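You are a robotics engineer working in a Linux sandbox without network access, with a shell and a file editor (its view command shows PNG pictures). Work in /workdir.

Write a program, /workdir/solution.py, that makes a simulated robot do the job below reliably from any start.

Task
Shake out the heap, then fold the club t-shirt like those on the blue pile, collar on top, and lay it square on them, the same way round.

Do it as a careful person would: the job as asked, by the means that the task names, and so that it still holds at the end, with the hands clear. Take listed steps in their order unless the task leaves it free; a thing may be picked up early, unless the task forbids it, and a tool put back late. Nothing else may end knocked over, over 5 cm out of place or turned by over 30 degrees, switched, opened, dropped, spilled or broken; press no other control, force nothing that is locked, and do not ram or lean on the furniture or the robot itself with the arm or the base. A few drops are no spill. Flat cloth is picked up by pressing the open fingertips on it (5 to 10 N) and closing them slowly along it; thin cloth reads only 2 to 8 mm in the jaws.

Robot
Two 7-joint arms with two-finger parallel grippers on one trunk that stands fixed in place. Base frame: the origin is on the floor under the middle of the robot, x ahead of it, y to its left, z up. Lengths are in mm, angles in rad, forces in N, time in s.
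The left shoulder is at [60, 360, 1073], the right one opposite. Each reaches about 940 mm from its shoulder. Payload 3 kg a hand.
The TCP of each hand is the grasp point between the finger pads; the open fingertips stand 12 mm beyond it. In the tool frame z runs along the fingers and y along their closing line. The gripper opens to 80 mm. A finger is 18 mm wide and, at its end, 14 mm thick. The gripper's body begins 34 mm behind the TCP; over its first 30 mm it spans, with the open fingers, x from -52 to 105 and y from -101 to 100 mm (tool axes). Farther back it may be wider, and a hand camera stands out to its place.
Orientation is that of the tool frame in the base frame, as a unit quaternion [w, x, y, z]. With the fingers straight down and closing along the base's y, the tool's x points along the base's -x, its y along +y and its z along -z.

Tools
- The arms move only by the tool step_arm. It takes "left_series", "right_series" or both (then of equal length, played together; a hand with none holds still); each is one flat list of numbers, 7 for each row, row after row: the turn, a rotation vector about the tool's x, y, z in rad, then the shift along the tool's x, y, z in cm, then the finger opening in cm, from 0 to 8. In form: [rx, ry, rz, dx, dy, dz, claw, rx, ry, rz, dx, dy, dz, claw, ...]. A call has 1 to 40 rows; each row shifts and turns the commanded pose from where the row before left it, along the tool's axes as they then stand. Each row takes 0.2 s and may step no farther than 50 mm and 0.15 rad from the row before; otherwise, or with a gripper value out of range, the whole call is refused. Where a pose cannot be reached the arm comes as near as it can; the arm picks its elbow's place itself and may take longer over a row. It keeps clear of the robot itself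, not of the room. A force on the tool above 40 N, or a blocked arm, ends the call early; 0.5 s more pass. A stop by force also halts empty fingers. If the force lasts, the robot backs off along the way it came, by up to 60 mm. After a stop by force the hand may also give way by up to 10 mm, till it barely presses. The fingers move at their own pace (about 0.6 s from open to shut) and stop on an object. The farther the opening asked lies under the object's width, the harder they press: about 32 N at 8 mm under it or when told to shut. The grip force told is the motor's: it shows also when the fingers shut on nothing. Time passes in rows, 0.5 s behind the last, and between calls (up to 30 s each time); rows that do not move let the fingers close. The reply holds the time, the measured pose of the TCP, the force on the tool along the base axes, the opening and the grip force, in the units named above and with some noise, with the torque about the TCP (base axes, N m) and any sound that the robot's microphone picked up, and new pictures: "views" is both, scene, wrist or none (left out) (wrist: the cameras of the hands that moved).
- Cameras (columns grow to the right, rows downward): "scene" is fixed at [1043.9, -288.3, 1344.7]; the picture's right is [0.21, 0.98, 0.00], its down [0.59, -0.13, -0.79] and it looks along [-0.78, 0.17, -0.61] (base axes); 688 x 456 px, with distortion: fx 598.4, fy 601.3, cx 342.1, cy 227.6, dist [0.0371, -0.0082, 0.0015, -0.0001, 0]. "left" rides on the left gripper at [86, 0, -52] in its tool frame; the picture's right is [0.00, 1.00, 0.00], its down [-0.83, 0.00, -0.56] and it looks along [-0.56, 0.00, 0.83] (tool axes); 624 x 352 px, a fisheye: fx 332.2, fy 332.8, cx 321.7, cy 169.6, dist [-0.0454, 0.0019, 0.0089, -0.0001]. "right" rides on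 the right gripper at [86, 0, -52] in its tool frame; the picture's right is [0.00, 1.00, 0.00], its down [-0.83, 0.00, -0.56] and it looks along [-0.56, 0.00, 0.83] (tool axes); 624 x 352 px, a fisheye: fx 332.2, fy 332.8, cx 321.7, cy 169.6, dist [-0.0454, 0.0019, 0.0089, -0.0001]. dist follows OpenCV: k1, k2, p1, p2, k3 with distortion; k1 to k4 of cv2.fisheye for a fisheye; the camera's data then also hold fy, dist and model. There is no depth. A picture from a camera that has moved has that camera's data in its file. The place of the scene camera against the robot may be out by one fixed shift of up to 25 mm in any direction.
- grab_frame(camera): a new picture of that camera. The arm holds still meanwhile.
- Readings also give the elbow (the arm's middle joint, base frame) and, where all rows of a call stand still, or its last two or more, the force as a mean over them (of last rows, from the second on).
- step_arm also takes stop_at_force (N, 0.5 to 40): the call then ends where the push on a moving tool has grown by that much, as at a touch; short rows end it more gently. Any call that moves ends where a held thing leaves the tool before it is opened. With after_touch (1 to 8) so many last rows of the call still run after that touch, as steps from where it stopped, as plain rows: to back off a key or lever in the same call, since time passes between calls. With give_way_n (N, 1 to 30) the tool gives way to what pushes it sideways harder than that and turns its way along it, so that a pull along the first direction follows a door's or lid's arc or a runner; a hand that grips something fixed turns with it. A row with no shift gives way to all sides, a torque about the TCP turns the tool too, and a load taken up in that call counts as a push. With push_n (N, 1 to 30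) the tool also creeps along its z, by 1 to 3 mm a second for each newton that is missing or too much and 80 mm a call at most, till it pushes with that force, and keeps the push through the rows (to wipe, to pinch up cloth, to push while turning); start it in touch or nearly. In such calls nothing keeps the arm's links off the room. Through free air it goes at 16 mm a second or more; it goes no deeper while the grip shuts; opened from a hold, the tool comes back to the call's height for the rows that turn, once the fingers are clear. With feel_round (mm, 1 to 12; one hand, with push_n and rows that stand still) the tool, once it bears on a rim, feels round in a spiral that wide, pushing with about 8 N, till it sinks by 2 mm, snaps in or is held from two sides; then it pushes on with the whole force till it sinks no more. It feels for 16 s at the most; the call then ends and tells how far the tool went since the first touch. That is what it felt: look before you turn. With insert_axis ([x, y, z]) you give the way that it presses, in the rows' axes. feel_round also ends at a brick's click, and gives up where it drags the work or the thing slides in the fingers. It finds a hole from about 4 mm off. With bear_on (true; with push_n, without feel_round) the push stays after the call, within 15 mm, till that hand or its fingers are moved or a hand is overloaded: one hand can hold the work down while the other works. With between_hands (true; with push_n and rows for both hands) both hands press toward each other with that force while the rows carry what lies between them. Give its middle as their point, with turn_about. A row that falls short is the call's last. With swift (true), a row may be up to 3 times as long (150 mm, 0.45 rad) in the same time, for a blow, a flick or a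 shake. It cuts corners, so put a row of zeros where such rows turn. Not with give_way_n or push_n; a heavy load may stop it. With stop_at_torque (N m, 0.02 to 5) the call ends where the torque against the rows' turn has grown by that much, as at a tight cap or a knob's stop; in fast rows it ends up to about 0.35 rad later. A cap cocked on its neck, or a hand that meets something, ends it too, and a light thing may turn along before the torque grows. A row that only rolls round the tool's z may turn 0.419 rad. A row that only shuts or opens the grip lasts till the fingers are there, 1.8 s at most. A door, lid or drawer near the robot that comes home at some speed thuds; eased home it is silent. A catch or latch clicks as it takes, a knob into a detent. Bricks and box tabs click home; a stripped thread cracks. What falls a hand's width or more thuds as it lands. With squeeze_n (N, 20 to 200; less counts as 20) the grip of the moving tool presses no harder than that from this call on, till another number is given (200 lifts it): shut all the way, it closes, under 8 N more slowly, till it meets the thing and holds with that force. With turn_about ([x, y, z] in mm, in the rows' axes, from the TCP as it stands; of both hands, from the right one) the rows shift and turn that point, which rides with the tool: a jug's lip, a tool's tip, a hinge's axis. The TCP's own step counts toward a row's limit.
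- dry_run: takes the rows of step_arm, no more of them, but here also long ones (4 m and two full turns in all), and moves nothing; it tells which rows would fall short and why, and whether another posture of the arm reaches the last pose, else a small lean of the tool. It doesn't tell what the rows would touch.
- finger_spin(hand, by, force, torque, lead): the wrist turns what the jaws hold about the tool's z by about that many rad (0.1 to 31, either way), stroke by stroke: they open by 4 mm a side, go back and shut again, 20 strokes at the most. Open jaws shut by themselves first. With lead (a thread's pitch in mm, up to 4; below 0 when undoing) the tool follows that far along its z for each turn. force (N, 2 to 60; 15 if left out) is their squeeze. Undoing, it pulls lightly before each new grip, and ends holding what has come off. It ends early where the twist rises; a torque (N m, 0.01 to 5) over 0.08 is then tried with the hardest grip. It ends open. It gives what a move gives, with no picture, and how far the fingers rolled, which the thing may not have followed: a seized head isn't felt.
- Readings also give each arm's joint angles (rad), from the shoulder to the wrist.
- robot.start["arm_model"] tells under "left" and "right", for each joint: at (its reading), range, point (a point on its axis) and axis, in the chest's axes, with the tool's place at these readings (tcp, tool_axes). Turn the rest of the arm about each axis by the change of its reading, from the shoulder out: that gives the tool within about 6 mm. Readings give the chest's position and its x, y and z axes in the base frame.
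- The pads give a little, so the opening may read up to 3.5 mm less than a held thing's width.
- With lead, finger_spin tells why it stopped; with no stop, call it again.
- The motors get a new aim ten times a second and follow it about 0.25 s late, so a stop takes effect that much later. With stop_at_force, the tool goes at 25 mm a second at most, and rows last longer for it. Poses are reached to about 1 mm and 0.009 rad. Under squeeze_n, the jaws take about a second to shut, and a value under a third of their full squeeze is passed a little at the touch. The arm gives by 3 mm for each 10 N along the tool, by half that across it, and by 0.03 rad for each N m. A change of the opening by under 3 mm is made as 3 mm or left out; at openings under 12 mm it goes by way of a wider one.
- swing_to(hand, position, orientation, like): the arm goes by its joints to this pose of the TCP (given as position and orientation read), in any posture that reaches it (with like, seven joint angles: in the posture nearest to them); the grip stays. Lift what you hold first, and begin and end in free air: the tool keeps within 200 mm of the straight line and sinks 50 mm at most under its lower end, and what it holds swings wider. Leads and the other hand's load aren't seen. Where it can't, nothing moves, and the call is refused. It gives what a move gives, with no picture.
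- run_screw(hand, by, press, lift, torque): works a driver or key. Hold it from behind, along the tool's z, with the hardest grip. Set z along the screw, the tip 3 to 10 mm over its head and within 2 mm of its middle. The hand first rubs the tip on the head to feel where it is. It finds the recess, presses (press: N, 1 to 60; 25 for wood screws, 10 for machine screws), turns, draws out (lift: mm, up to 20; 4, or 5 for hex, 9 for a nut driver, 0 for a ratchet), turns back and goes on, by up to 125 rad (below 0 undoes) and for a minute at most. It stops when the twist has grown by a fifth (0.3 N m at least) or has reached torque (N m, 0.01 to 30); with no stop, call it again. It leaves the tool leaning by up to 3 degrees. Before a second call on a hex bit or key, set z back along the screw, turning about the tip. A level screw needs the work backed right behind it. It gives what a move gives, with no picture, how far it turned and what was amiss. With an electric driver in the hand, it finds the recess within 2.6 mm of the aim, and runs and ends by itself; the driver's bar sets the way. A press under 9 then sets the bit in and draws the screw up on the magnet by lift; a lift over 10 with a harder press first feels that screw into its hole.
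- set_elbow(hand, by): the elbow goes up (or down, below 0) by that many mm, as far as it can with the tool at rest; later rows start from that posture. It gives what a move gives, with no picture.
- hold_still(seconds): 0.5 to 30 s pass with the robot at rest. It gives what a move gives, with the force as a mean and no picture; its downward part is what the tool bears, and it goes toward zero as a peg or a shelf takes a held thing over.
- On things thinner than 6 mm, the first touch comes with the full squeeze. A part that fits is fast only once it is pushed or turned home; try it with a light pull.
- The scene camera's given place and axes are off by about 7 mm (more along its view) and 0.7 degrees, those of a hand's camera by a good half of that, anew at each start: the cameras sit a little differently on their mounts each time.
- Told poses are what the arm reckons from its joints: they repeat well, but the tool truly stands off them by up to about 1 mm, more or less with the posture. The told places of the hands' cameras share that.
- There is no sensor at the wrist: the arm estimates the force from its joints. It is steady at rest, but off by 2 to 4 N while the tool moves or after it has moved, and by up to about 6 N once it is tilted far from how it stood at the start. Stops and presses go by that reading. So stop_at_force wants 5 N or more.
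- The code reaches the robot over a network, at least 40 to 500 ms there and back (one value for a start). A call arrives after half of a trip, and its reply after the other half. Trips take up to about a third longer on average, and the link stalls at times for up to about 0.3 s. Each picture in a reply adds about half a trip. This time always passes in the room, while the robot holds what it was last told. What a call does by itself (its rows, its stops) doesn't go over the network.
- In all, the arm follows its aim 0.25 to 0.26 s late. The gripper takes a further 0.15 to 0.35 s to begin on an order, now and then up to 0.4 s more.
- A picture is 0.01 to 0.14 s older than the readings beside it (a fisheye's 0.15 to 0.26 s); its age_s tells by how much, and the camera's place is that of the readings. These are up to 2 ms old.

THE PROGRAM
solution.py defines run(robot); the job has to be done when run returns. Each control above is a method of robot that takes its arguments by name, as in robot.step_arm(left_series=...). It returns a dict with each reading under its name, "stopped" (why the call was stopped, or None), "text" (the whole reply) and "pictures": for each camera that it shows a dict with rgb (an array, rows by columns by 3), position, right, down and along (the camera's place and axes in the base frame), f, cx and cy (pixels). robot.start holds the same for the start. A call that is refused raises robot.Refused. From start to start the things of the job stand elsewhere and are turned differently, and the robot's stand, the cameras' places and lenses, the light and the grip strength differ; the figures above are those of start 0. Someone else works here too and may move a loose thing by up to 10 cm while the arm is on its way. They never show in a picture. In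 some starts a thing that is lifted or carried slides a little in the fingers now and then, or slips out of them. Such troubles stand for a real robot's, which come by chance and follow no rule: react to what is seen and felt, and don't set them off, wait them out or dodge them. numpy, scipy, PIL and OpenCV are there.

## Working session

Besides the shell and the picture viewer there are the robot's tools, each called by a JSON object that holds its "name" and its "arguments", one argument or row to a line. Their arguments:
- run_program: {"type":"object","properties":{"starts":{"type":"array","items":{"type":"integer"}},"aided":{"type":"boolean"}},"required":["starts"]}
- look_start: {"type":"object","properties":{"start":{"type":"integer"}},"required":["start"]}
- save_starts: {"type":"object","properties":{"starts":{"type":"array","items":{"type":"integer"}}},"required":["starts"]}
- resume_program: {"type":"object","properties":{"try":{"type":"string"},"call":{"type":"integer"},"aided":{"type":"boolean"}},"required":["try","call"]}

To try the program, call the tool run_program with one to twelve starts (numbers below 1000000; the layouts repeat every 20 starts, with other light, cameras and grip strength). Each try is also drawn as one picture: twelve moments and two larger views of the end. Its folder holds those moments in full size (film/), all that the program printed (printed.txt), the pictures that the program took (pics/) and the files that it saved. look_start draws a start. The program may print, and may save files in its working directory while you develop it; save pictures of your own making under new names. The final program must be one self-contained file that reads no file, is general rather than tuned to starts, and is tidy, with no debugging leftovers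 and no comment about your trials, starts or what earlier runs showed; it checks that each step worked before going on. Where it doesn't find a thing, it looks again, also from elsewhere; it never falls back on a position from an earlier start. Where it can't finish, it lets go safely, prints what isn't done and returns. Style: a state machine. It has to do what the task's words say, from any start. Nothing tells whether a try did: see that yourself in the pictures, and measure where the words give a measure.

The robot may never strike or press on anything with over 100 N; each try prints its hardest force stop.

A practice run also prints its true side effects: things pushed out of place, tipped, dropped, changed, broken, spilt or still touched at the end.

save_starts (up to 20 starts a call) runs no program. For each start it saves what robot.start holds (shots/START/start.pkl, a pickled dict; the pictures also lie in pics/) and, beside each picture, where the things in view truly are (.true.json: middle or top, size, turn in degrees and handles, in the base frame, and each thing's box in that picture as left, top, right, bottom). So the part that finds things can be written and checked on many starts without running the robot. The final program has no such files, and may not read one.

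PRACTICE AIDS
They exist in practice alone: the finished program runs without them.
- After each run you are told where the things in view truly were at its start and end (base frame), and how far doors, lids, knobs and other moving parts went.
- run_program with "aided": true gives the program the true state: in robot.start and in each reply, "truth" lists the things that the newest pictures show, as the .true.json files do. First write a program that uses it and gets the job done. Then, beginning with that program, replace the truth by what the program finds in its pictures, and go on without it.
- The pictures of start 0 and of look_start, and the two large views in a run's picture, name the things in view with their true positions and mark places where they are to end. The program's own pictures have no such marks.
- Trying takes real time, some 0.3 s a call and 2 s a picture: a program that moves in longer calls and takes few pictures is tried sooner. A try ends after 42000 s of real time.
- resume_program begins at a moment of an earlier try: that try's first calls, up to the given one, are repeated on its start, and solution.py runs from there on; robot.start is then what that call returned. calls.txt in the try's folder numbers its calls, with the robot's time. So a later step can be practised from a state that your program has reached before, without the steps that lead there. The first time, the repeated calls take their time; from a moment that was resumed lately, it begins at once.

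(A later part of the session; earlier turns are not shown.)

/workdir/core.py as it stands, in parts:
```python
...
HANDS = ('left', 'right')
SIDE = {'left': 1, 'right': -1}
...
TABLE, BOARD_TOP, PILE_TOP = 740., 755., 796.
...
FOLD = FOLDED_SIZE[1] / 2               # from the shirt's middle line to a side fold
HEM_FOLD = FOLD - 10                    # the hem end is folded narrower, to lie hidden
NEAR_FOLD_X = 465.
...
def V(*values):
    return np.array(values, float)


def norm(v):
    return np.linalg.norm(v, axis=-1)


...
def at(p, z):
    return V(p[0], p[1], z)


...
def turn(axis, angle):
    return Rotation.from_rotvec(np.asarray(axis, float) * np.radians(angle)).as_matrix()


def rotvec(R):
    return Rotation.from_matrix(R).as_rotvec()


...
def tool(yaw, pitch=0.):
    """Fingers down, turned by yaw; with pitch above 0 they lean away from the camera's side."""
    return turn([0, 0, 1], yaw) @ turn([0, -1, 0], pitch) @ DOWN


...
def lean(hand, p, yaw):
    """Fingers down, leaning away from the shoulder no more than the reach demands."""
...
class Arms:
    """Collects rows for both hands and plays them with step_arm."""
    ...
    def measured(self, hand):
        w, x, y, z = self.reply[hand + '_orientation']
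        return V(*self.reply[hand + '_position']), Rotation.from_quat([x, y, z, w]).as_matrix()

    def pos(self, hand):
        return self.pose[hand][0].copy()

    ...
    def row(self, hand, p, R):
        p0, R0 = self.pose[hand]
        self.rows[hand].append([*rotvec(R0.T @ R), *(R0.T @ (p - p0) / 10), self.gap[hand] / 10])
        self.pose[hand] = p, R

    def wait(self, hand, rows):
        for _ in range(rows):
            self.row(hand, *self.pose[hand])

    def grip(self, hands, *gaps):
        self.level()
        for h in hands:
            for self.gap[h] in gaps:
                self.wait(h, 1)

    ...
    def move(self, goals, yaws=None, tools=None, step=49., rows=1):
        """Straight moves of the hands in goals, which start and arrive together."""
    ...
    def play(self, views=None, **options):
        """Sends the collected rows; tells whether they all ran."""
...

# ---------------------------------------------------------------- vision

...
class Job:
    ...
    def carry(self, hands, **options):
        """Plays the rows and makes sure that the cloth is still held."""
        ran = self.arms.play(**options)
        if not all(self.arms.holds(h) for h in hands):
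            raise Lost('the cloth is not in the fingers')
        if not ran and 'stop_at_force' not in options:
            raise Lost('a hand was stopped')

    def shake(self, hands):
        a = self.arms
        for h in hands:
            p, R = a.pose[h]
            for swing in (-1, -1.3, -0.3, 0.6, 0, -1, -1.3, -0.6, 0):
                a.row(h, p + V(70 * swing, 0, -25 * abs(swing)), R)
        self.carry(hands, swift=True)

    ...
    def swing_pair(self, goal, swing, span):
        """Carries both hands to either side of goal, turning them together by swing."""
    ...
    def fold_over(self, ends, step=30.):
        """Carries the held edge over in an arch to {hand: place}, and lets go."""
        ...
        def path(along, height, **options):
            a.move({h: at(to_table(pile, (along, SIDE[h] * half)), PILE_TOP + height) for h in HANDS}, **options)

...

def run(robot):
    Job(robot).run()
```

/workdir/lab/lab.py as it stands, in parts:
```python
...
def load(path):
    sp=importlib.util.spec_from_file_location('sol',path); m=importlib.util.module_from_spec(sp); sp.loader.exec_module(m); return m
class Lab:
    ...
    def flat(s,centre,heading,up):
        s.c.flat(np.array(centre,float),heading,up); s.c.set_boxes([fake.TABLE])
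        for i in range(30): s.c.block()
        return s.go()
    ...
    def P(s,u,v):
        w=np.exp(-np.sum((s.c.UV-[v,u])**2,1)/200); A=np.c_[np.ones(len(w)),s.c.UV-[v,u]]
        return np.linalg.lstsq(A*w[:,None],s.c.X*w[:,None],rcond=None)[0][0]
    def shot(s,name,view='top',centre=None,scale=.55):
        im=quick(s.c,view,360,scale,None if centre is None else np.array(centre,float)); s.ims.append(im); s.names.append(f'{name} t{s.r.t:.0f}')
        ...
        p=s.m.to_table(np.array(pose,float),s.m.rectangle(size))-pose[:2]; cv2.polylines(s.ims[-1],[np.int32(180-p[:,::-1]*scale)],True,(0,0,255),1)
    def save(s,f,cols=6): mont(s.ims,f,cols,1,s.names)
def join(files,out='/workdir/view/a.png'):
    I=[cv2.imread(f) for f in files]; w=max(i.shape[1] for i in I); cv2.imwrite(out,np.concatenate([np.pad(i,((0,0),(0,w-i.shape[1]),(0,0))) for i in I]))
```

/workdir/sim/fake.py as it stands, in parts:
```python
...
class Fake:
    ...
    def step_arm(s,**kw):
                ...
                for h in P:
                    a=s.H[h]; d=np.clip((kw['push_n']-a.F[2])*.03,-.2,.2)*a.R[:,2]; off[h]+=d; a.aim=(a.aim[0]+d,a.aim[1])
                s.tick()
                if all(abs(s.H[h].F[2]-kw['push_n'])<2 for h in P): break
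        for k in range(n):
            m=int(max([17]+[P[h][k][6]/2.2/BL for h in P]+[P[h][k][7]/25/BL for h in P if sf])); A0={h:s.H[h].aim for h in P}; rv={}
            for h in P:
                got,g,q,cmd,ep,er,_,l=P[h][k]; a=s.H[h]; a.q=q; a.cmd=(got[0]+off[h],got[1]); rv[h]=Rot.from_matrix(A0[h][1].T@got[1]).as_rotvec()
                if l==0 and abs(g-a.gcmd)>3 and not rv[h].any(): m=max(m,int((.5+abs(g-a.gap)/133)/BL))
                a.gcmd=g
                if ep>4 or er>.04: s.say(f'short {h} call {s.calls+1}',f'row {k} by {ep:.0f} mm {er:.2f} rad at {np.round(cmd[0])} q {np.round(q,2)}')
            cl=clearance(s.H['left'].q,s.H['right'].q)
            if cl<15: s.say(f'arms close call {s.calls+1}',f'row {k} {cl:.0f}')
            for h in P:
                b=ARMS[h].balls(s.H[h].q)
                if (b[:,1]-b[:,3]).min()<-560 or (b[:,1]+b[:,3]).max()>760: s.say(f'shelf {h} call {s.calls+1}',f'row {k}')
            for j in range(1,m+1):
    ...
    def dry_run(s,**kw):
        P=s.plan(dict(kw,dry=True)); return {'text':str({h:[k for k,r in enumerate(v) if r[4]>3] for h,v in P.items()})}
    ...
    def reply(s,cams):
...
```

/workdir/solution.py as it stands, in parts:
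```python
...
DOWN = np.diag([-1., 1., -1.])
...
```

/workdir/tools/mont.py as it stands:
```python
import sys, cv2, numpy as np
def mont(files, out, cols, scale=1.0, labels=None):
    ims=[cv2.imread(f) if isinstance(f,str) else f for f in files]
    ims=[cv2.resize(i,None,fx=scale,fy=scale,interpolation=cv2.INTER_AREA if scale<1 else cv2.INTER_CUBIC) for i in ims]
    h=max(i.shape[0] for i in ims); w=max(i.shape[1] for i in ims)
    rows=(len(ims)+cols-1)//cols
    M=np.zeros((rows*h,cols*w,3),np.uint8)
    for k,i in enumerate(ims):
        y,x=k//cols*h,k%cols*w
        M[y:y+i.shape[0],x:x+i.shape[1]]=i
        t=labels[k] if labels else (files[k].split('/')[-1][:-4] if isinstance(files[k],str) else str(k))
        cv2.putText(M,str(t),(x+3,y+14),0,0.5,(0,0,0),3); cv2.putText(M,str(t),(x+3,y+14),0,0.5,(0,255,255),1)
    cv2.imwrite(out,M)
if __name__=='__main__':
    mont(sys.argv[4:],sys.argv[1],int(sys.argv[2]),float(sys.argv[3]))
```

View /workdir/view/a.png

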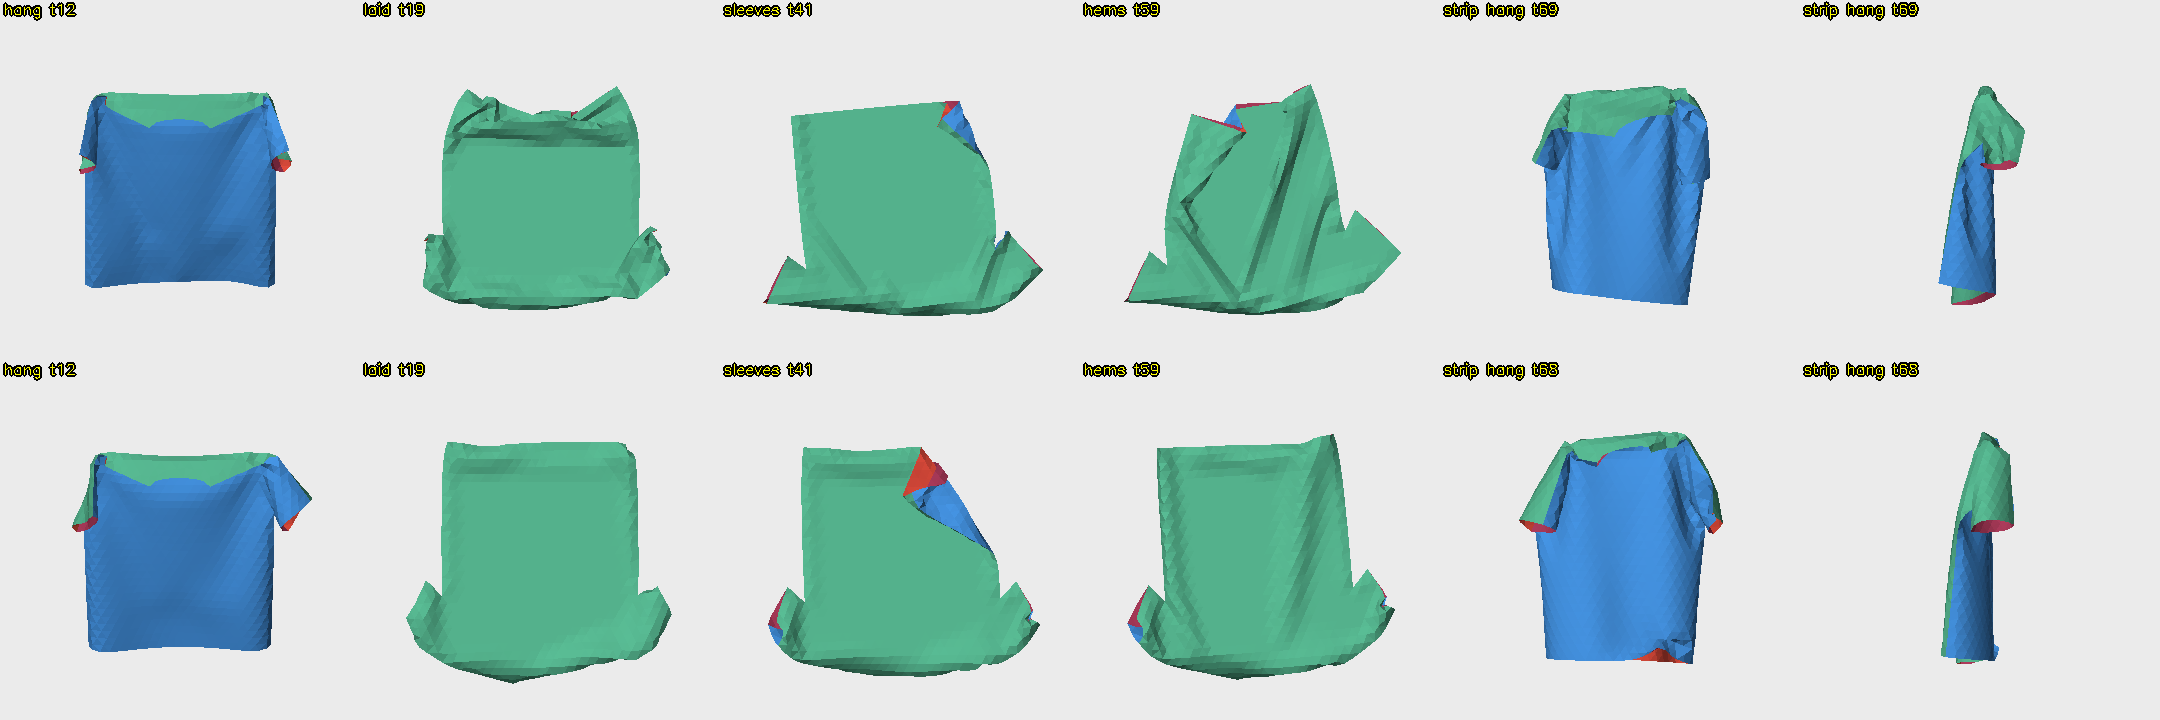

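```bash
cd /workdir && python3 - <<'EOF'
s=open('sim/fake.py').read()
s=s.replace("if l==0 and abs(g-a.gcmd)>3 and not rv[h].any():","if l<.3 and abs(g-a.gcmd)>3 and np.abs(rv[h]).max()<.004:")
open('sim/fake.py','w').write(s)
EOF
cat > lab/e2.py <<'EOF'
from lab import *
m=load('/workdir/core.py'); globals().update({k:v for k,v in vars(m).items() if not k.startswith('_')})
cb=float(sys.argv[1]); L=Lab(m,cb); job,a=L.flat((620,-60),-90,True)   # collar right, face up
def pinch(spots,opening=40):
    tools={h:lean(h,at(p,752),y) for h,(p,y) in spots.items()}
    for h in spots: a.gap[h]=opening
    for rise,rows in((70,1),(12,1),(0,2)): a.move({h:at(p,TABLE-12*tools[h][2,2]+9*abs(tools[h][2,0])+rise) for h,(p,y) in spots.items()},{h:y for h,(p,y) in spots.items()},tools,rows=rows)
    a.grip(spots,opening/2,0.); a.move({h:a.pos(h)+(0,0,20) for h in spots},tools=tools); job.carry(spots); print([a.reply[h+'_finger_gap'] for h in spots])
sg=1 if L.P(100,100)[0]>L.P(100,-100)[0] else -1
C=(620,-60,740)
a.move({h:(600,200*SIDE[h],950) for h in HANDS}); a.play()
G=dict(left=V(15,165),right=V(*eval(sys.argv[2])))
pinch({'left':(L.P(15,165*sg),45),'right':(L.P(G['right'][0],G['right'][1]*sg),0)})
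ys=dict(left=125,right=125-(G['right'][0]-15)); flap=dict(left=165-HEM_FOLD,right=G['right'][1]-FOLD); d=flap['right']-flap['left']
a.move({h:(700,ys[h],1220+d*(h=='right')) for h in HANDS}); job.carry(HANDS); job.shake(HANDS); L.shot('hang','x'); L.shot('hang','y')
a.move({h:(870,ys[h],1200+d*(h=='right')) for h in HANDS},step=35)
a.move({h:(520-d*(h=='right'),ys[h],840) for h in HANDS},step=38)
a.move({h:(NEAR_FOLD_X-flap[h]+8,ys[h],770) for h in HANDS},step=30); a.play(); L.shot('laid',centre=C)
job.fold_over({h:V(NEAR_FOLD_X+flap[h]-8,ys[h]) for h in HANDS}); a.play(); L.shot('near',centre=C)
pinch({'left':(L.P(15,-165*sg),45),'right':(L.P(G['right'][0],-G['right'][1]*sg),0)})
mid=L.P(300,0)[0]
job.fold_over({h:V(mid+(HEM_FOLD if h=='left' else FOLD)-flap[h]+8,a.pos(h)[1]) for h in HANDS}); a.play(); L.shot('far',centre=C)
np.save(f'/workdir/lab/strip{cb:.0f}.npy',L.c.X)
y=L.P(425,0)[1]
pinch({'left':(V(mid-90,y),90),'right':(V(mid+90,y),-90)})
a.move({h:a.pos(h)+(0,100,150) for h in HANDS},step=30)
job.swing_pair(V(620,0,1260),-90,180); a.wait('left',5); job.carry(HANDS); L.shot('strip hang','x'); L.shot('strip hang','y')
L.save(f'/workdir/view/e{cb:.0f}.png',7)
EOF
cd lab; (python3 e2.py 12 342,248 > ../f1.txt 2>&1 & python3 e2.py 18 342,248 > ../f2.txt 2>&1; wait); cat ../f1.txt ../f2.txt; python3 -c "
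from lab import *; join(['../view/e12.png','../view/e18.png'],'../view/b.png')"
(python3 e1.py 12 > ../f1.txt 2>&1 & python3 e1.py 18 > ../f2.txt 2>&1; wait); cat ../f1.txt ../f2.txt; python3 -c "
from lab import *; join(['../view/b.png','../view/e12.png','../view/e18.png']); cv2.imwrite('../view/a.png',cv2.resize(cv2.imread('../view/a.png'),None,fx=.7,fy=.7,interpolation=cv2.INTER_AREA))"
```

```text
   !! hand body hits right t=4.9 [ 868. -170.  762.]
[2.3, 2.6]
[2.9, 3.6]
   !! arms close call 11 t=35.6 row 4 1
Traceback (most recent call last):
  File "/workdir/lab/e2.py", line 25, in <module>
    pinch({'left':(V(mid-90,y),90),'right':(V(mid+90,y),-90)})
    ~~~~~^^^^^^^^^^^^^^^^^^^^^^^^^^^^^^^^^^^^^^^^^^^^^^^^^^^^^
  File "/workdir/lab/e2.py", line 8, in pinch
    a.grip(spots,opening/2,0.); a.move({h:a.pos(h)+(0,0,20) for h in spots},tools=tools); job.carry(spots); print([a.reply[h+'_finger_gap'] for h in spots])
                                                                                          ~~~~~~~~~^^^^^^^
  File "/workdir/core.py", line 517, in carry
    raise Lost('the cloth is not in the fingers')
sol.Lost: the cloth is not in the fingers
   !! hand body hits right t=4.9 [ 868. -170.  761.]
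[2.3, 2.6]
[2.3, 3.2]
   !! arms close call 11 t=35.6 row 4 1
[5.2, 2.6]
   !! arms close call 12 t=40.3 row 0 -67
   !! short right call 12 t=43.4 row 15 by 10 mm 0.10 rad at [ 649. -139. 1157.] q [ 1.25  1.45 -2.11  1.5   1.46  2.11  2.08]
[2.0, 2.0]
[5.2]
   !! arms close call 8 t=30.3 row 1 6
[2.9]
[2.3]
[5.5]
Traceback (most recent call last):
  File "/workdir/lab/e1.py", line 27, in <module>
    pinch({h:(V(L.P(418,0)[0],y0+90*SIDE[h]),-90*SIDE[h]) for h in HANDS})
    ~~~~~^^^^^^^^^^^^^^^^^^^^^^^^^^^^^^^^^^^^^^^^^^^^^^^^^^^^^^^^^^^^^^^^^
  File "/workdir/lab/e1.py", line 8, in pinch
    a.grip(spots,opening/2,0.); a.move({h:a.pos(h)+(0,0,20) for h in spots},tools=tools); job.carry(spots); print([a.reply[h+'_finger_gap'] for h in spots])
                                                                                          ~~~~~~~~~^^^^^^^
  File "/workdir/core.py", line 517, in carry
    raise Lost('the cloth is not in the fingers')
sol.Lost: the cloth is not in the fingers
[2.0, 2.0]
[2.0]
   !! arms close call 8 t=30.3 row 1 6
[2.0]
[5.9]
[5.2]
[2.0, 2.0]
```

```bash
cd /workdir/lab && python3 - <<'EOF'
s=open('lab.py').read()
s=s.replace("    def save(s,f,cols=6): mont(s.ims,f,cols,1,s.names)","    def save(s,f,cols=6): mont(s.ims,f,cols,1,s.names)\n    def autosave(s,f,cols=7):\n        import atexit; atexit.register(lambda:(s.shot('end'),s.save(f,cols)))")
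s=s.replace("def join(files,out='/workdir/view/a.png'):","def join(files,out='/workdir/view/a.png',k=.7):").replace("for i in I]))","for i in I])); cv2.imwrite(out,cv2.resize(cv2.imread(out),None,fx=k,fy=k,interpolation=cv2.INTER_AREA))")
open('lab.py','w').write(s)
for f in('e1','e2'):
    s=open(f+'.py').read().split('\n'); s=[l for l in s if not l.startswith('L.save')]
    s.insert(3,f"L.autosave(f'/workdir/view/{f}_{{cb:.0f}}.png',8)"); open(f+'.py','w').write('\n'.join(s))
EOF
(python3 e2.py 12 342,248 > ../f1.txt 2>&1 & python3 e2.py 18 342,248 > ../f2.txt 2>&1; wait)
(python3 e1.py 12 > ../f1.txt 2>&1 & python3 e1.py 18 > ../f2.txt 2>&1; wait);  python3 -c "
from lab import *; join(['../view/e2_12.png','../view/e2_18.png','../view/e1_12.png','../view/e1_18.png'],k=.65)"
```

```text
(no output)
```

View /workdir/view/a.png

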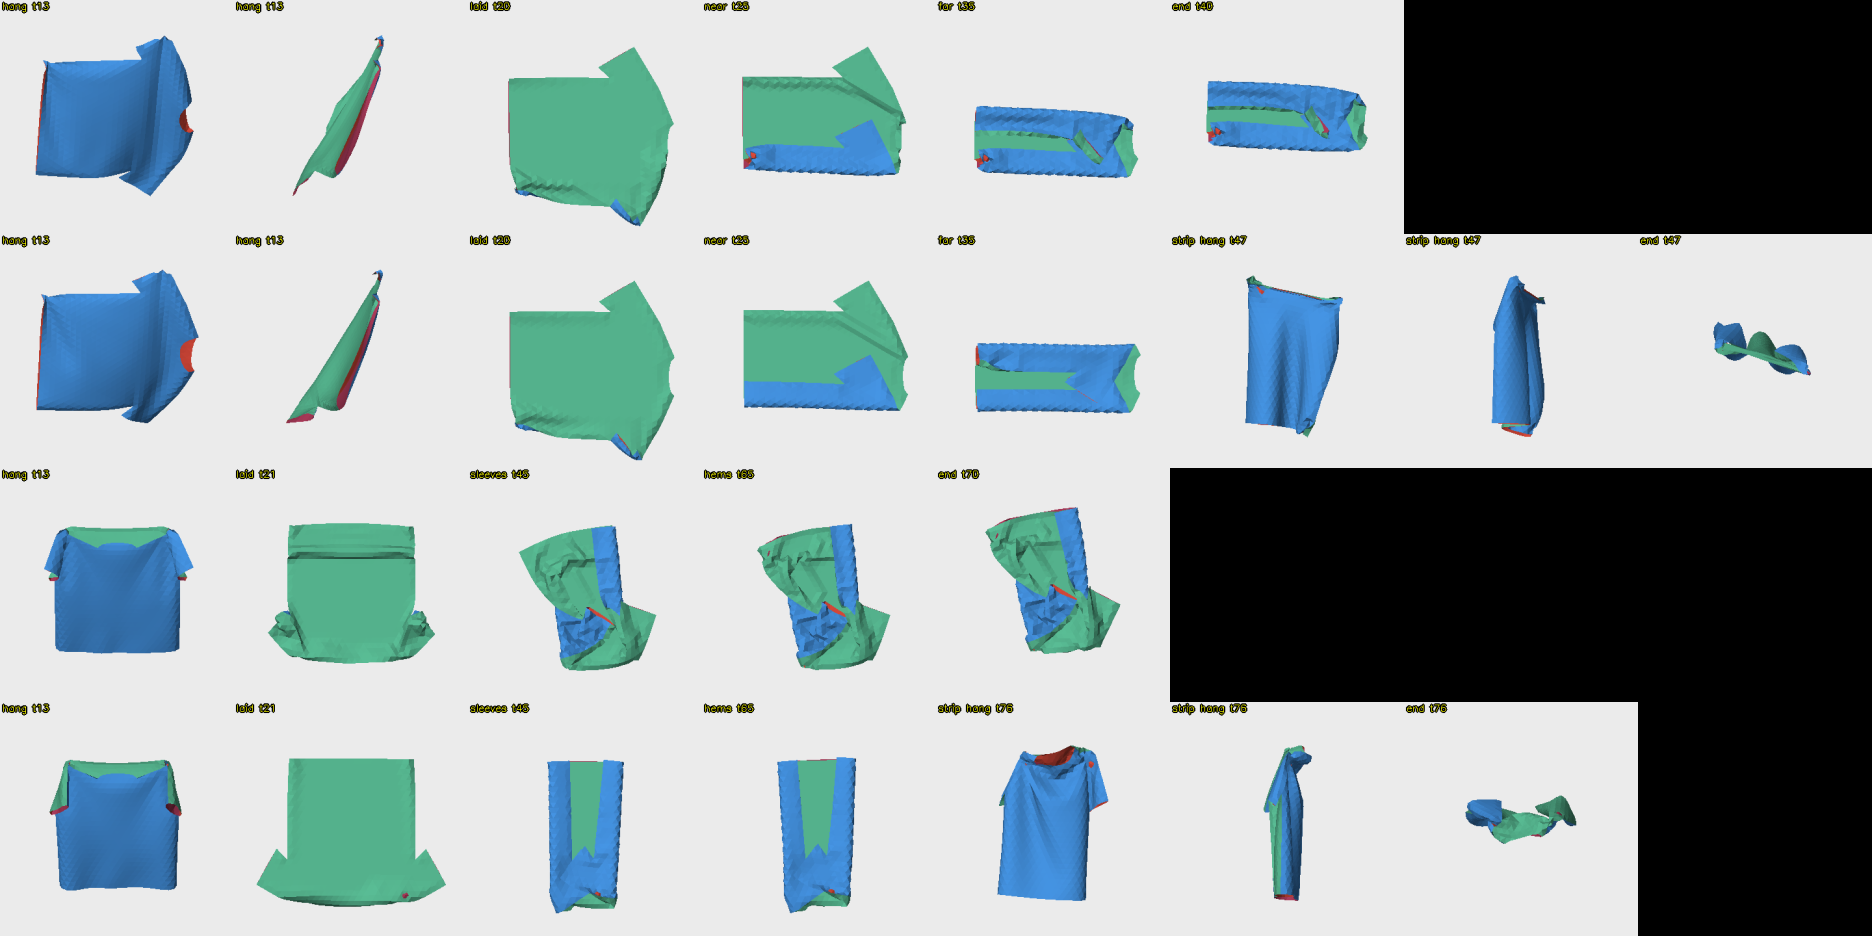

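```bash
cd /workdir
python3 - <<'EOF'
src=open('core.py').read(); head=src[:src.index('# ---------------------------------------------------------------- vision')]
open('solution.py','w').write(head+'''
def run(robot):
    a=Arms(robot); Z=930
    def lean2(yaw,ax,ay): return turn([1,0,0],ax)@turn([0,1,0],ay)@tool(yaw)
    def go(tag,P,Y,T,views=None):
        a.move(P,Y,T); want={h:a.pose[h] for h in P}; t=a.reply['t']; n=len(a.rows['left']); a.play(views); L=a.reply
        print(tag,f"+{L['t']-t-n*.2:.1f}",*[f"{h[0]} e{norm(a.measured(h)[0]-want[h][0]):.0f}/{norm(rotvec(a.measured(h)[1].T@want[h][1])):.2f} el{np.round(L[h+'_elbow']).astype(int).tolist()} q{np.round(L[h+'_joint angles'],1).tolist()}".replace(', ',',') for h in P],(L['stopped'] or '')[:150])
        for l in L['text'].split('\\n'):
            if 'short' in l or 'clear' in l or 'itself' in l: print('   ',l[:260])
    def dry(tag,P,T):
        s={}
        for h in P:
            p0,R0=a.pose[h]; s[h+'_series']=[*rotvec(R0.T@T[h]),*(R0.T@(V(*P[h])-p0)/10),4.]
        try: print('  dry',tag,robot.dry_run(**s)['text'][:330].replace('\\n',' '))
        except robot.Refused as e: print('  refused',e)
    a.gap=dict(left=44.,right=44.)
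    go('up',dict(left=(470,250,Z),right=(640,-50,Z)),dict(left=0,right=0),None)
    # near = left, far = right; cameras: far one outward (+x), near one towards the robot
    for yl in (-180,0):
        for y in (210,100,0,-100,-210):
            T=dict(left=lean2(yl,0,0),right=lean2(0,0,0))
            k=max(0,-y)/210*25
            T=dict(left=lean2(yl,-k,0),right=lean2(0,k,-10*(y>150)))
            if y==210: go('turn',dict(left=(400,260,Z),right=(650,60,Z)),dict(left=yl,right=0),T)
            P=dict(left=(465,y,Z),right=(645,y,Z))
            go(f'yl{yl} y{y}',P,dict(left=yl,right=0),T,'scene' if abs(y)==210 else None)
            dry('down',{h:(*P[h][:2],752) for h in P},T)
            if y<0: dry('vert',{h:(*P[h][:2],752) for h in P},dict(left=lean2(yl,0,0),right=lean2(0,0,0)))
        go('out',dict(left=(465,100,Z),right=(645,-210,Z)),dict(left=yl,right=0),T)
''')
EOF
python3 - <<'EOF'
import sys; sys.path.insert(0,'/workdir'); 
from core import *
print(tool(0)@V(86,0,-52), tool(0)[:,0])
EOF
```

```text
[-86.   0.  52.] [-1.  0.  0.]
```

```bash
cd /workdir && python3 - <<'EOF'
s=open('solution.py').read(); s=s[:s.index("    # near = left, far = right")]
s+='''    for near,far in (('left','right'),('right','left')):
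        sg=SIDE[near]; Y=dict(left=0,right=0)
        go('turn',{near:(430,260*sg,Z),far:(650,-60*sg,Z)},Y,{h:DOWN for h in HANDS})
        for y in (210,0,-110,-210):
            k=max(0,-y)/210*25
            T={near:lean2(0,k*sg,0),far:lean2(0,-k*sg,0)}
            T={near:lean2(0,-k*sg,0),far:lean2(0,k*sg,0)} if T[near][1,2]*sg>0 else T
            P={near:(465,y*sg,Z),far:(645,y*sg,Z)}
            go(f'{near} y{y}',P,Y,T,'scene' if abs(y)==210 else None)
            dry('down',{h:(*P[h][:2],752) for h in P},T)
            if y<0: dry('vert',{h:(*P[h][:2],752) for h in P},{h:DOWN for h in P})
        go('out',{near:(465,100*sg,Z),far:(645,-260*sg,Z)},Y,T)
        go('out',{h:(550,220*SIDE[h],Z) for h in HANDS},Y,{h:DOWN for h in HANDS})
'''
open('solution.py','w').write(s)
EOF
```

```text
(no output)
```

{"name": "run_program", "arguments": {
  "starts": [0],
  "aided": true
}}

```text
start 0: the program ran to its end; ended at 39 s after 27 calls; force stops 0; side effects: none; picture: runs/007_start0/film.png
truly, at the start (base frame, mm): club t-shirt middle [621.0, -220.0, 775.0], its own corners (two of the hem, then the upper outer ends) [[702.0, -225.0, 742.0], [626.0, -243.0, 741.0], [604.0, -122.0, 741.0], [682.0, -293.0, 743.0]], the middle of its top edge [530.0, -167.0, 741.0], 17% lying open; folded club t-shirt middle [639.0, 104.0, 786.0], turned -105.0 degrees; folded club t-shirt middle [637.0, 106.0, 765.0], turned -108.0 degrees; shirt board middle [636.0, 106.0, 747.0], turned -106.0 degrees; parts box middle [458.0, -678.0, 1120.0], turned 178.0 degrees; parts box middle [462.0, -685.0, 1060.0], turned -174.0 degrees; parts box middle [452.0, -683.0, 1012.0], turned -177.0 degrees; parts box middle [461.0, -677.0, 972.0], turned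 -177.0 degrees; parts box middle [685.0, -681.0, 1050.0], turned -178.0 degrees
truly, at the end (base frame, mm): club t-shirt middle [621.0, -220.0, 775.0], its own corners (two of the hem, then the upper outer ends) [[702.0, -225.0, 742.0], [626.0, -243.0, 741.0], [604.0, -122.0, 741.0], [682.0, -293.0, 743.0]], the middle of its top edge [530.0, -167.0, 741.0], 17% lying open; folded club t-shirt middle [639.0, 104.0, 786.0], turned -105.0 degrees; folded club t-shirt middle [637.0, 106.0, 765.0], turned -108.0 degrees; shirt board middle [636.0, 106.0, 747.0], turned -106.0 degrees
+1.7 l e1/0.01 el[170,337,1380] q[0.0,0.1,0.3,2.4,-0.0,0.7,0.3] r e0/0.00 el[170,-333,1379] q[0.1,0.1,0.2,2.3,-0.0,0.7,0.3] 
turn +1.5 r e1/0.00 el[60,-348,1399] q[0.1,-0.2,0.1,2.8,0.1,0.6,0.2] l e2/0.01 el[273,290,1310] q[0.2,0.5,0.3,1.8,-0.2,0.9,0.6] 
right y210 +1.7 r e10/0.00 el[95,-339,1397] q[0.2,-0.1,0.2,2.6,0.0,0.6,0.3] l e69/0.15 el[307,149,1108] q[0.7,1.2,0.2,0.5,-0.2,1.6,0.7] 
    left hand out of reach, approached as far as the arm can: row 5 (row 5: the arm is stretched; short by 23.0 mm and 0.035 rad)
  dry down left hand would fall short: row 1 (row 1: the arm would meet the other arm; short by 156.0 mm and 0.14 rad; no clear posture reaches the last pose from here; it does with the tool turned by [-0.367, -0.367, 0.0] rad about the base axes) right hand would fall short: row 1 (row 1: the arm would meet the other arm; short by 112.0 m
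right y0 +2.1 r e137/0.00 el[121,-322,1392] q[0.2,-0.0,0.3,2.5,0.0,0.7,0.5] l e85/0.11 el[325,232,1214] q[0.3,0.9,0.6,1.2,-0.5,1.3,0.9] 
    right hand out of reach, approached as far as the arm can: row 2 (row 2: the arm would meet the other arm; short by 4.0 mm and 0.0 rad)
  dry down right hand would fall short: row 1 (row 1: the arm would meet the other arm; short by 51.0 mm and 0.0 rad; another posture of the arm reaches the last pose)
right y-110 +2.2 r e1/0.01 el[209,-253,1343] q[0.4,0.4,0.4,2.1,0.0,0.6,0.8] l e2/0.01 el[290,406,1301] q[-0.5,0.6,0.9,1.9,-0.4,0.8,0.6] 
  dry down every row is in reach
  dry vert left hand would fall short: row 1 (row 1: the arm would meet the other arm; short by 57.0 mm and 0.07 rad; no clear posture reaches the last pose from here; it does with the tool turned by [-0.192, 0.192, 0.0] rad about the base axes) right hand would fall short: row 1 (row 1: the arm would meet the other arm; short by 57.0 mm a
right y-210 +2.1 r e2/0.01 el[243,-220,1305] q[0.5,0.5,0.5,1.9,0.1,0.4,0.8] l e2/0.01 el[262,485,1297] q[-0.9,0.7,1.1,2.1,-0.2,0.7,0.3] 
  dry down every row is in reach
  dry vert left hand would fall short: row 1 (row 1: the arm would meet the other arm; short by 18.0 mm and 0.052 rad; no clear posture reaches the last pose from here; it does with the tool turned by [-0.192, 0.192, 0.0] rad about the base axes)
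out +2.1 r e2/0.01 el[130,-318,1389] q[-0.2,-0.0,0.8,2.5,0.8,0.5,-0.2] l e2/0.01 el[247,502,1300] q[-1.0,0.7,1.1,2.1,-0.2,0.7,0.2] 
out +1.6 l e2/0.01 el[188,395,1371] q[-0.9,0.2,1.1,2.3,-0.3,0.7,0.5] r e3/0.01 el[174,-347,1379] q[-0.3,0.1,0.6,2.3,-0.1,0.7,0.4]
```

```bash
cd /workdir && cut -c1-420 runs/007_start0/printed.txt | head -24
```

```text
up +0.7 l e1/0.00 el[100,351,1397] q[0.3,-0.1,-0.0,2.6,-0.0,0.6,0.3] r e1/0.00 el[267,-280,1313] q[0.3,0.5,0.2,1.8,-0.1,0.9,0.6] 
turn +0.8 l e1/0.00 el[63,363,1400] q[0.3,-0.2,-0.0,2.8,-0.0,0.6,0.3] r e1/0.00 el[270,-283,1311] q[0.3,0.5,0.2,1.8,-0.1,0.9,0.6] 
left y210 +1.0 l e10/0.00 el[99,346,1397] q[0.3,-0.1,0.0,2.6,0.0,0.6,0.3] r e68/0.16 el[307,-149,1107] q[0.7,1.2,0.2,0.5,-0.2,1.6,0.7] 
    right hand out of reach, approached as far as the arm can: row 5 (row 5: the arm is stretched; short by 24.0 mm and 0.035 rad)
  dry down left hand would fall short: row 1 (row 1: the arm would meet the other arm; short by 100.0 mm and 0.0 rad; another posture of the arm reaches the last pose) right hand would fall short: row 1 (row 1: the arm would meet the other arm; short by 155.0 mm and 0.14 rad; no clear posture reaches the last pose from here; it does with t
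left y0 +0.8 l e171/0.00 el[111,334,1394] q[0.4,-0.1,0.1,2.6,0.0,0.6,0.4] r e85/0.11 el[293,-194,1230] q[0.6,0.8,0.1,1.2,-0.1,1.3,0.7] 
    left hand out of reach, approached as far as the arm can: row 2 (row 2: the arm would meet the other arm; short by 37.0 mm and 0.0 rad)
  dry down left hand would fall short: row 1 (row 1: the arm would meet the other arm; short by 212.0 mm and 0.0 rad; another posture of the arm reaches the last pose)
left y-110 +0.8 l e158/0.13 el[148,299,1381] q[0.5,0.1,0.2,2.4,0.1,0.6,0.6] r e97/0.16 el[271,-257,1300] q[0.4,0.5,0.1,1.7,0.0,0.9,0.5] 
    left hand out of reach, approached as far as the arm can: row 3 (row 3: the arm would meet the other arm; short by 18.0 mm and 0.017 rad)
  dry down left hand would fall short: row 1 (row 1: the arm would meet the other arm; short by 172.0 mm and 0.087 rad; another posture of the arm reaches the last pose)
  dry vert left hand would fall short: row 1 (row 1: the arm would meet the other arm; short by 215.0 mm and 0.105 rad; another posture of the arm reaches the last pose)
left y-210 +2.0 l e3/0.01 el[224,208,1311] q[0.6,0.5,0.3,1.9,0.3,0.4,0.7] r e2/0.01 el[240,-350,1345] q[-0.1,0.3,0.2,2.0,0.5,0.8,-0.2] 
  dry down every row is in reach
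  dry vert left hand would fall short: row 1 (row 1: the arm would meet the other arm; short by 35.0 mm and 0.087 rad; another posture of the arm reaches the last pose) right hand would fall short: row 1 (row 1: the arm would meet the other arm; short by 35.0 mm and 0.087 rad; no clear posture reaches the last pose from here; it does with 
out +2.3 l e1/0.01 el[127,319,1390] q[0.1,-0.0,0.4,2.5,0.8,0.5,-0.2] r e0/0.01 el[237,-363,1348] q[-0.1,0.3,0.2,2.1,0.5,0.8,-0.3] 
out +1.7 l e1/0.01 el[170,337,1380] q[0.0,0.1,0.3,2.4,-0.0,0.7,0.3] r e0/0.00 el[170,-333,1379] q[0.1,0.1,0.2,2.3,-0.0,0.7,0.3] 
turn +1.5 r e1/0.00 el[60,-348,1399] q[0.1,-0.2,0.1,2.8,0.1,0.6,0.2] l e2/0.01 el[273,290,1310] q[0.2,0.5,0.3,1.8,-0.2,0.9,0.6] 
right y210 +1.7 r e10/0.00 el[95,-339,1397] q[0.2,-0.1,0.2,2.6,0.0,0.6,0.3] l e69/0.15 el[307,149,1108] q[0.7,1.2,0.2,0.5,-0.2,1.6,0.7] 
    left hand out of reach, approached as far as the arm can: row 5 (row 5: the arm is stretched; short by 23.0 mm and 0.035 rad)
  dry down left hand would fall short: row 1 (row 1: the arm would meet the other arm; short by 156.0 mm and 0.14 rad; no clear posture reaches the last pose from here; it does with the tool turned by [-0.367, -0.367, 0.0] rad about the base axes) right hand would fall short: row 1 (row 1: the arm would meet the other arm; short by 112.0 m
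right y0 +2.1 r e137/0.00 el[121,-322,1392] q[0.2,-0.0,0.3,2.5,0.0,0.7,0.5] l e85/0.11 el[325,232,1214] q[0.3,0.9,0.6,1.2,-0.5,1.3,0.9] 
    right hand out of reach, approached as far as the arm can: row 2 (row 2: the arm would meet the other arm; short by 4.0 mm and 0.0 rad)
  dry down right hand would fall short: row 1 (row 1: the arm would meet the other arm; short by 51.0 mm and 0.0 rad; another posture of the arm reaches the last pose)
```

View /workdir/runs/007_start0/film.png

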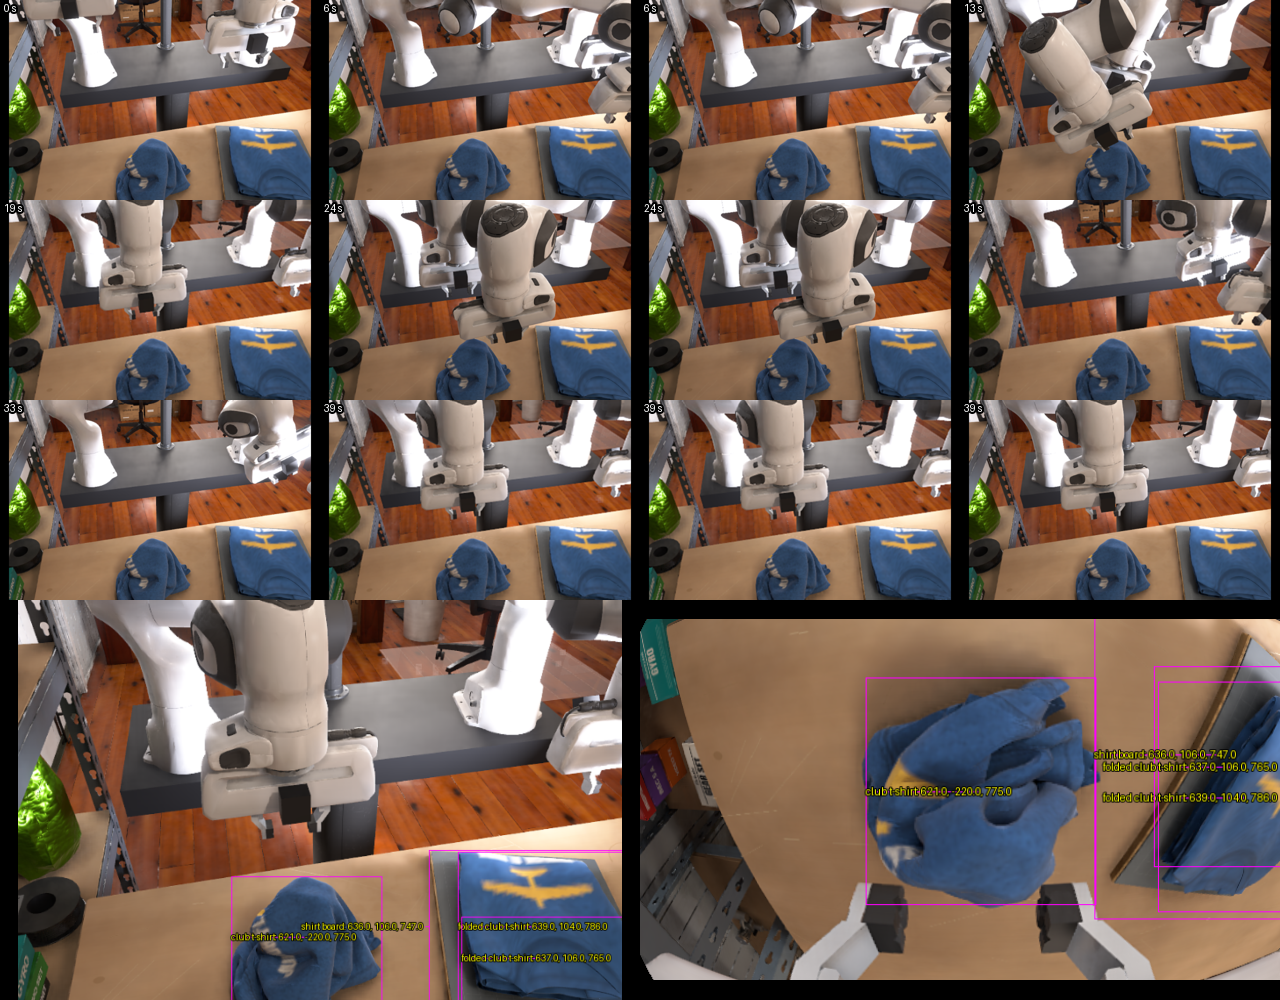

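```bash
cd /workdir && python3 - <<'EOF'
src=open('core.py').read(); head=src[:src.index('# ---------------------------------------------------------------- vision')]
open('solution.py','w').write(head+'''
import re,json,copy,time,itertools
def run(robot):
    a=Arms(robot); out=[]; t0=time.time()
    a.gap=dict(left=44.,right=44.)
    for fy in ((0,20,45,-20),(-135,-160,-180)):
        a.move(dict(left=(420,300,960),right=(600,-150,960)),dict(left=0,right=fy[0])); a.play()
        base=(dict(a.pose),dict(a.yaw))
        for y,fyaw,fl,nyaw,nl in itertools.product((-200,-120,0,120,200),fy,(-12,0,18),(-30,0,25),(0,20,38)):
            if y>100 and fl<0 or y>150 and fl<=0 or y<-150 and fyaw in(45,-135) or y>100 and fyaw in(-20,-180): continue
            a.pose,a.yaw=dict(base[0]),dict(base[1]); a.rows={h:[] for h in HANDS}
            T=dict(left=tool(nyaw,nl),right=tool(fyaw,fl if abs(fyaw)<90 else -fl)); Y=dict(left=nyaw,right=fyaw)
            a.move(dict(left=(370,y+40,800),right=(640,y,770)),Y,T,step=60)
            n=len(a.rows['left']); S=list(range(250,139,-10))
            for s in S: a.row('left',V(640-s,y,752),T['left']); a.row('right',V(640,y,752),T['right'])
            if len(a.rows['left'])>40: continue
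            try: text=robot.dry_run(**{h+'_series':np.ravel(a.rows[h]).tolist() for h in HANDS})['text']
            except robot.Refused as e: text='refused '+str(e)
            out.append((y,fyaw,fl,nyaw,nl,n,text))
            if time.time()-t0>1500: break
        a.pose,a.yaw=dict(base[0]),dict(base[1]); a.rows={h:[] for h in HANDS}
    json.dump(out,open('dry.json','w')); print(len(out),time.time()-t0)
''')
EOF
```

```text
(no output)
```

{"name": "run_program", "arguments": {
  "starts": [0],
  "aided": true
}}

```text
start 0: the program ran to its end; ended at 185 s after 650 calls; force stops 0; side effects: none; picture: runs/008_start0/film.png
truly, at the start (base frame, mm): club t-shirt middle [621.0, -220.0, 775.0], its own corners (two of the hem, then the upper outer ends) [[702.0, -225.0, 742.0], [626.0, -243.0, 741.0], [604.0, -122.0, 741.0], [682.0, -293.0, 743.0]], the middle of its top edge [530.0, -167.0, 741.0], 17% lying open; folded club t-shirt middle [639.0, 104.0, 786.0], turned -105.0 degrees; folded club t-shirt middle [637.0, 106.0, 765.0], turned -108.0 degrees; shirt board middle [636.0, 106.0, 747.0], turned -106.0 degrees; parts box middle [458.0, -678.0, 1120.0], turned 178.0 degrees; parts box middle [462.0, -685.0, 1060.0], turned -174.0 degrees; parts box middle [452.0, -683.0, 1012.0], turned -177.0 degrees; parts box middle [461.0, -677.0, 972.0], turned -177.0 degrees; parts box middle [685.0, -681.0, 1050.0], turned -178.0 degrees
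truly, at the end (base frame, mm): club t-shirt middle [621.0, -220.0, 775.0], its own corners (two of the hem, then the upper outer ends) [[702.0, -225.0, 742.0], [626.0, -243.0, 741.0], [604.0, -122.0, 741.0], [682.0, -293.0, 743.0]], the middle of its top edge [530.0, -167.0, 741.0], 17% lying open; folded club t-shirt middle [639.0, 104.0, 786.0], turned -105.0 degrees; folded club t-shirt middle [637.0, 106.0, 765.0], turned -108.0 degrees; shirt board middle [636.0, 106.0, 747.0], turned -106.0 degrees
648 1160.1977014541626
```

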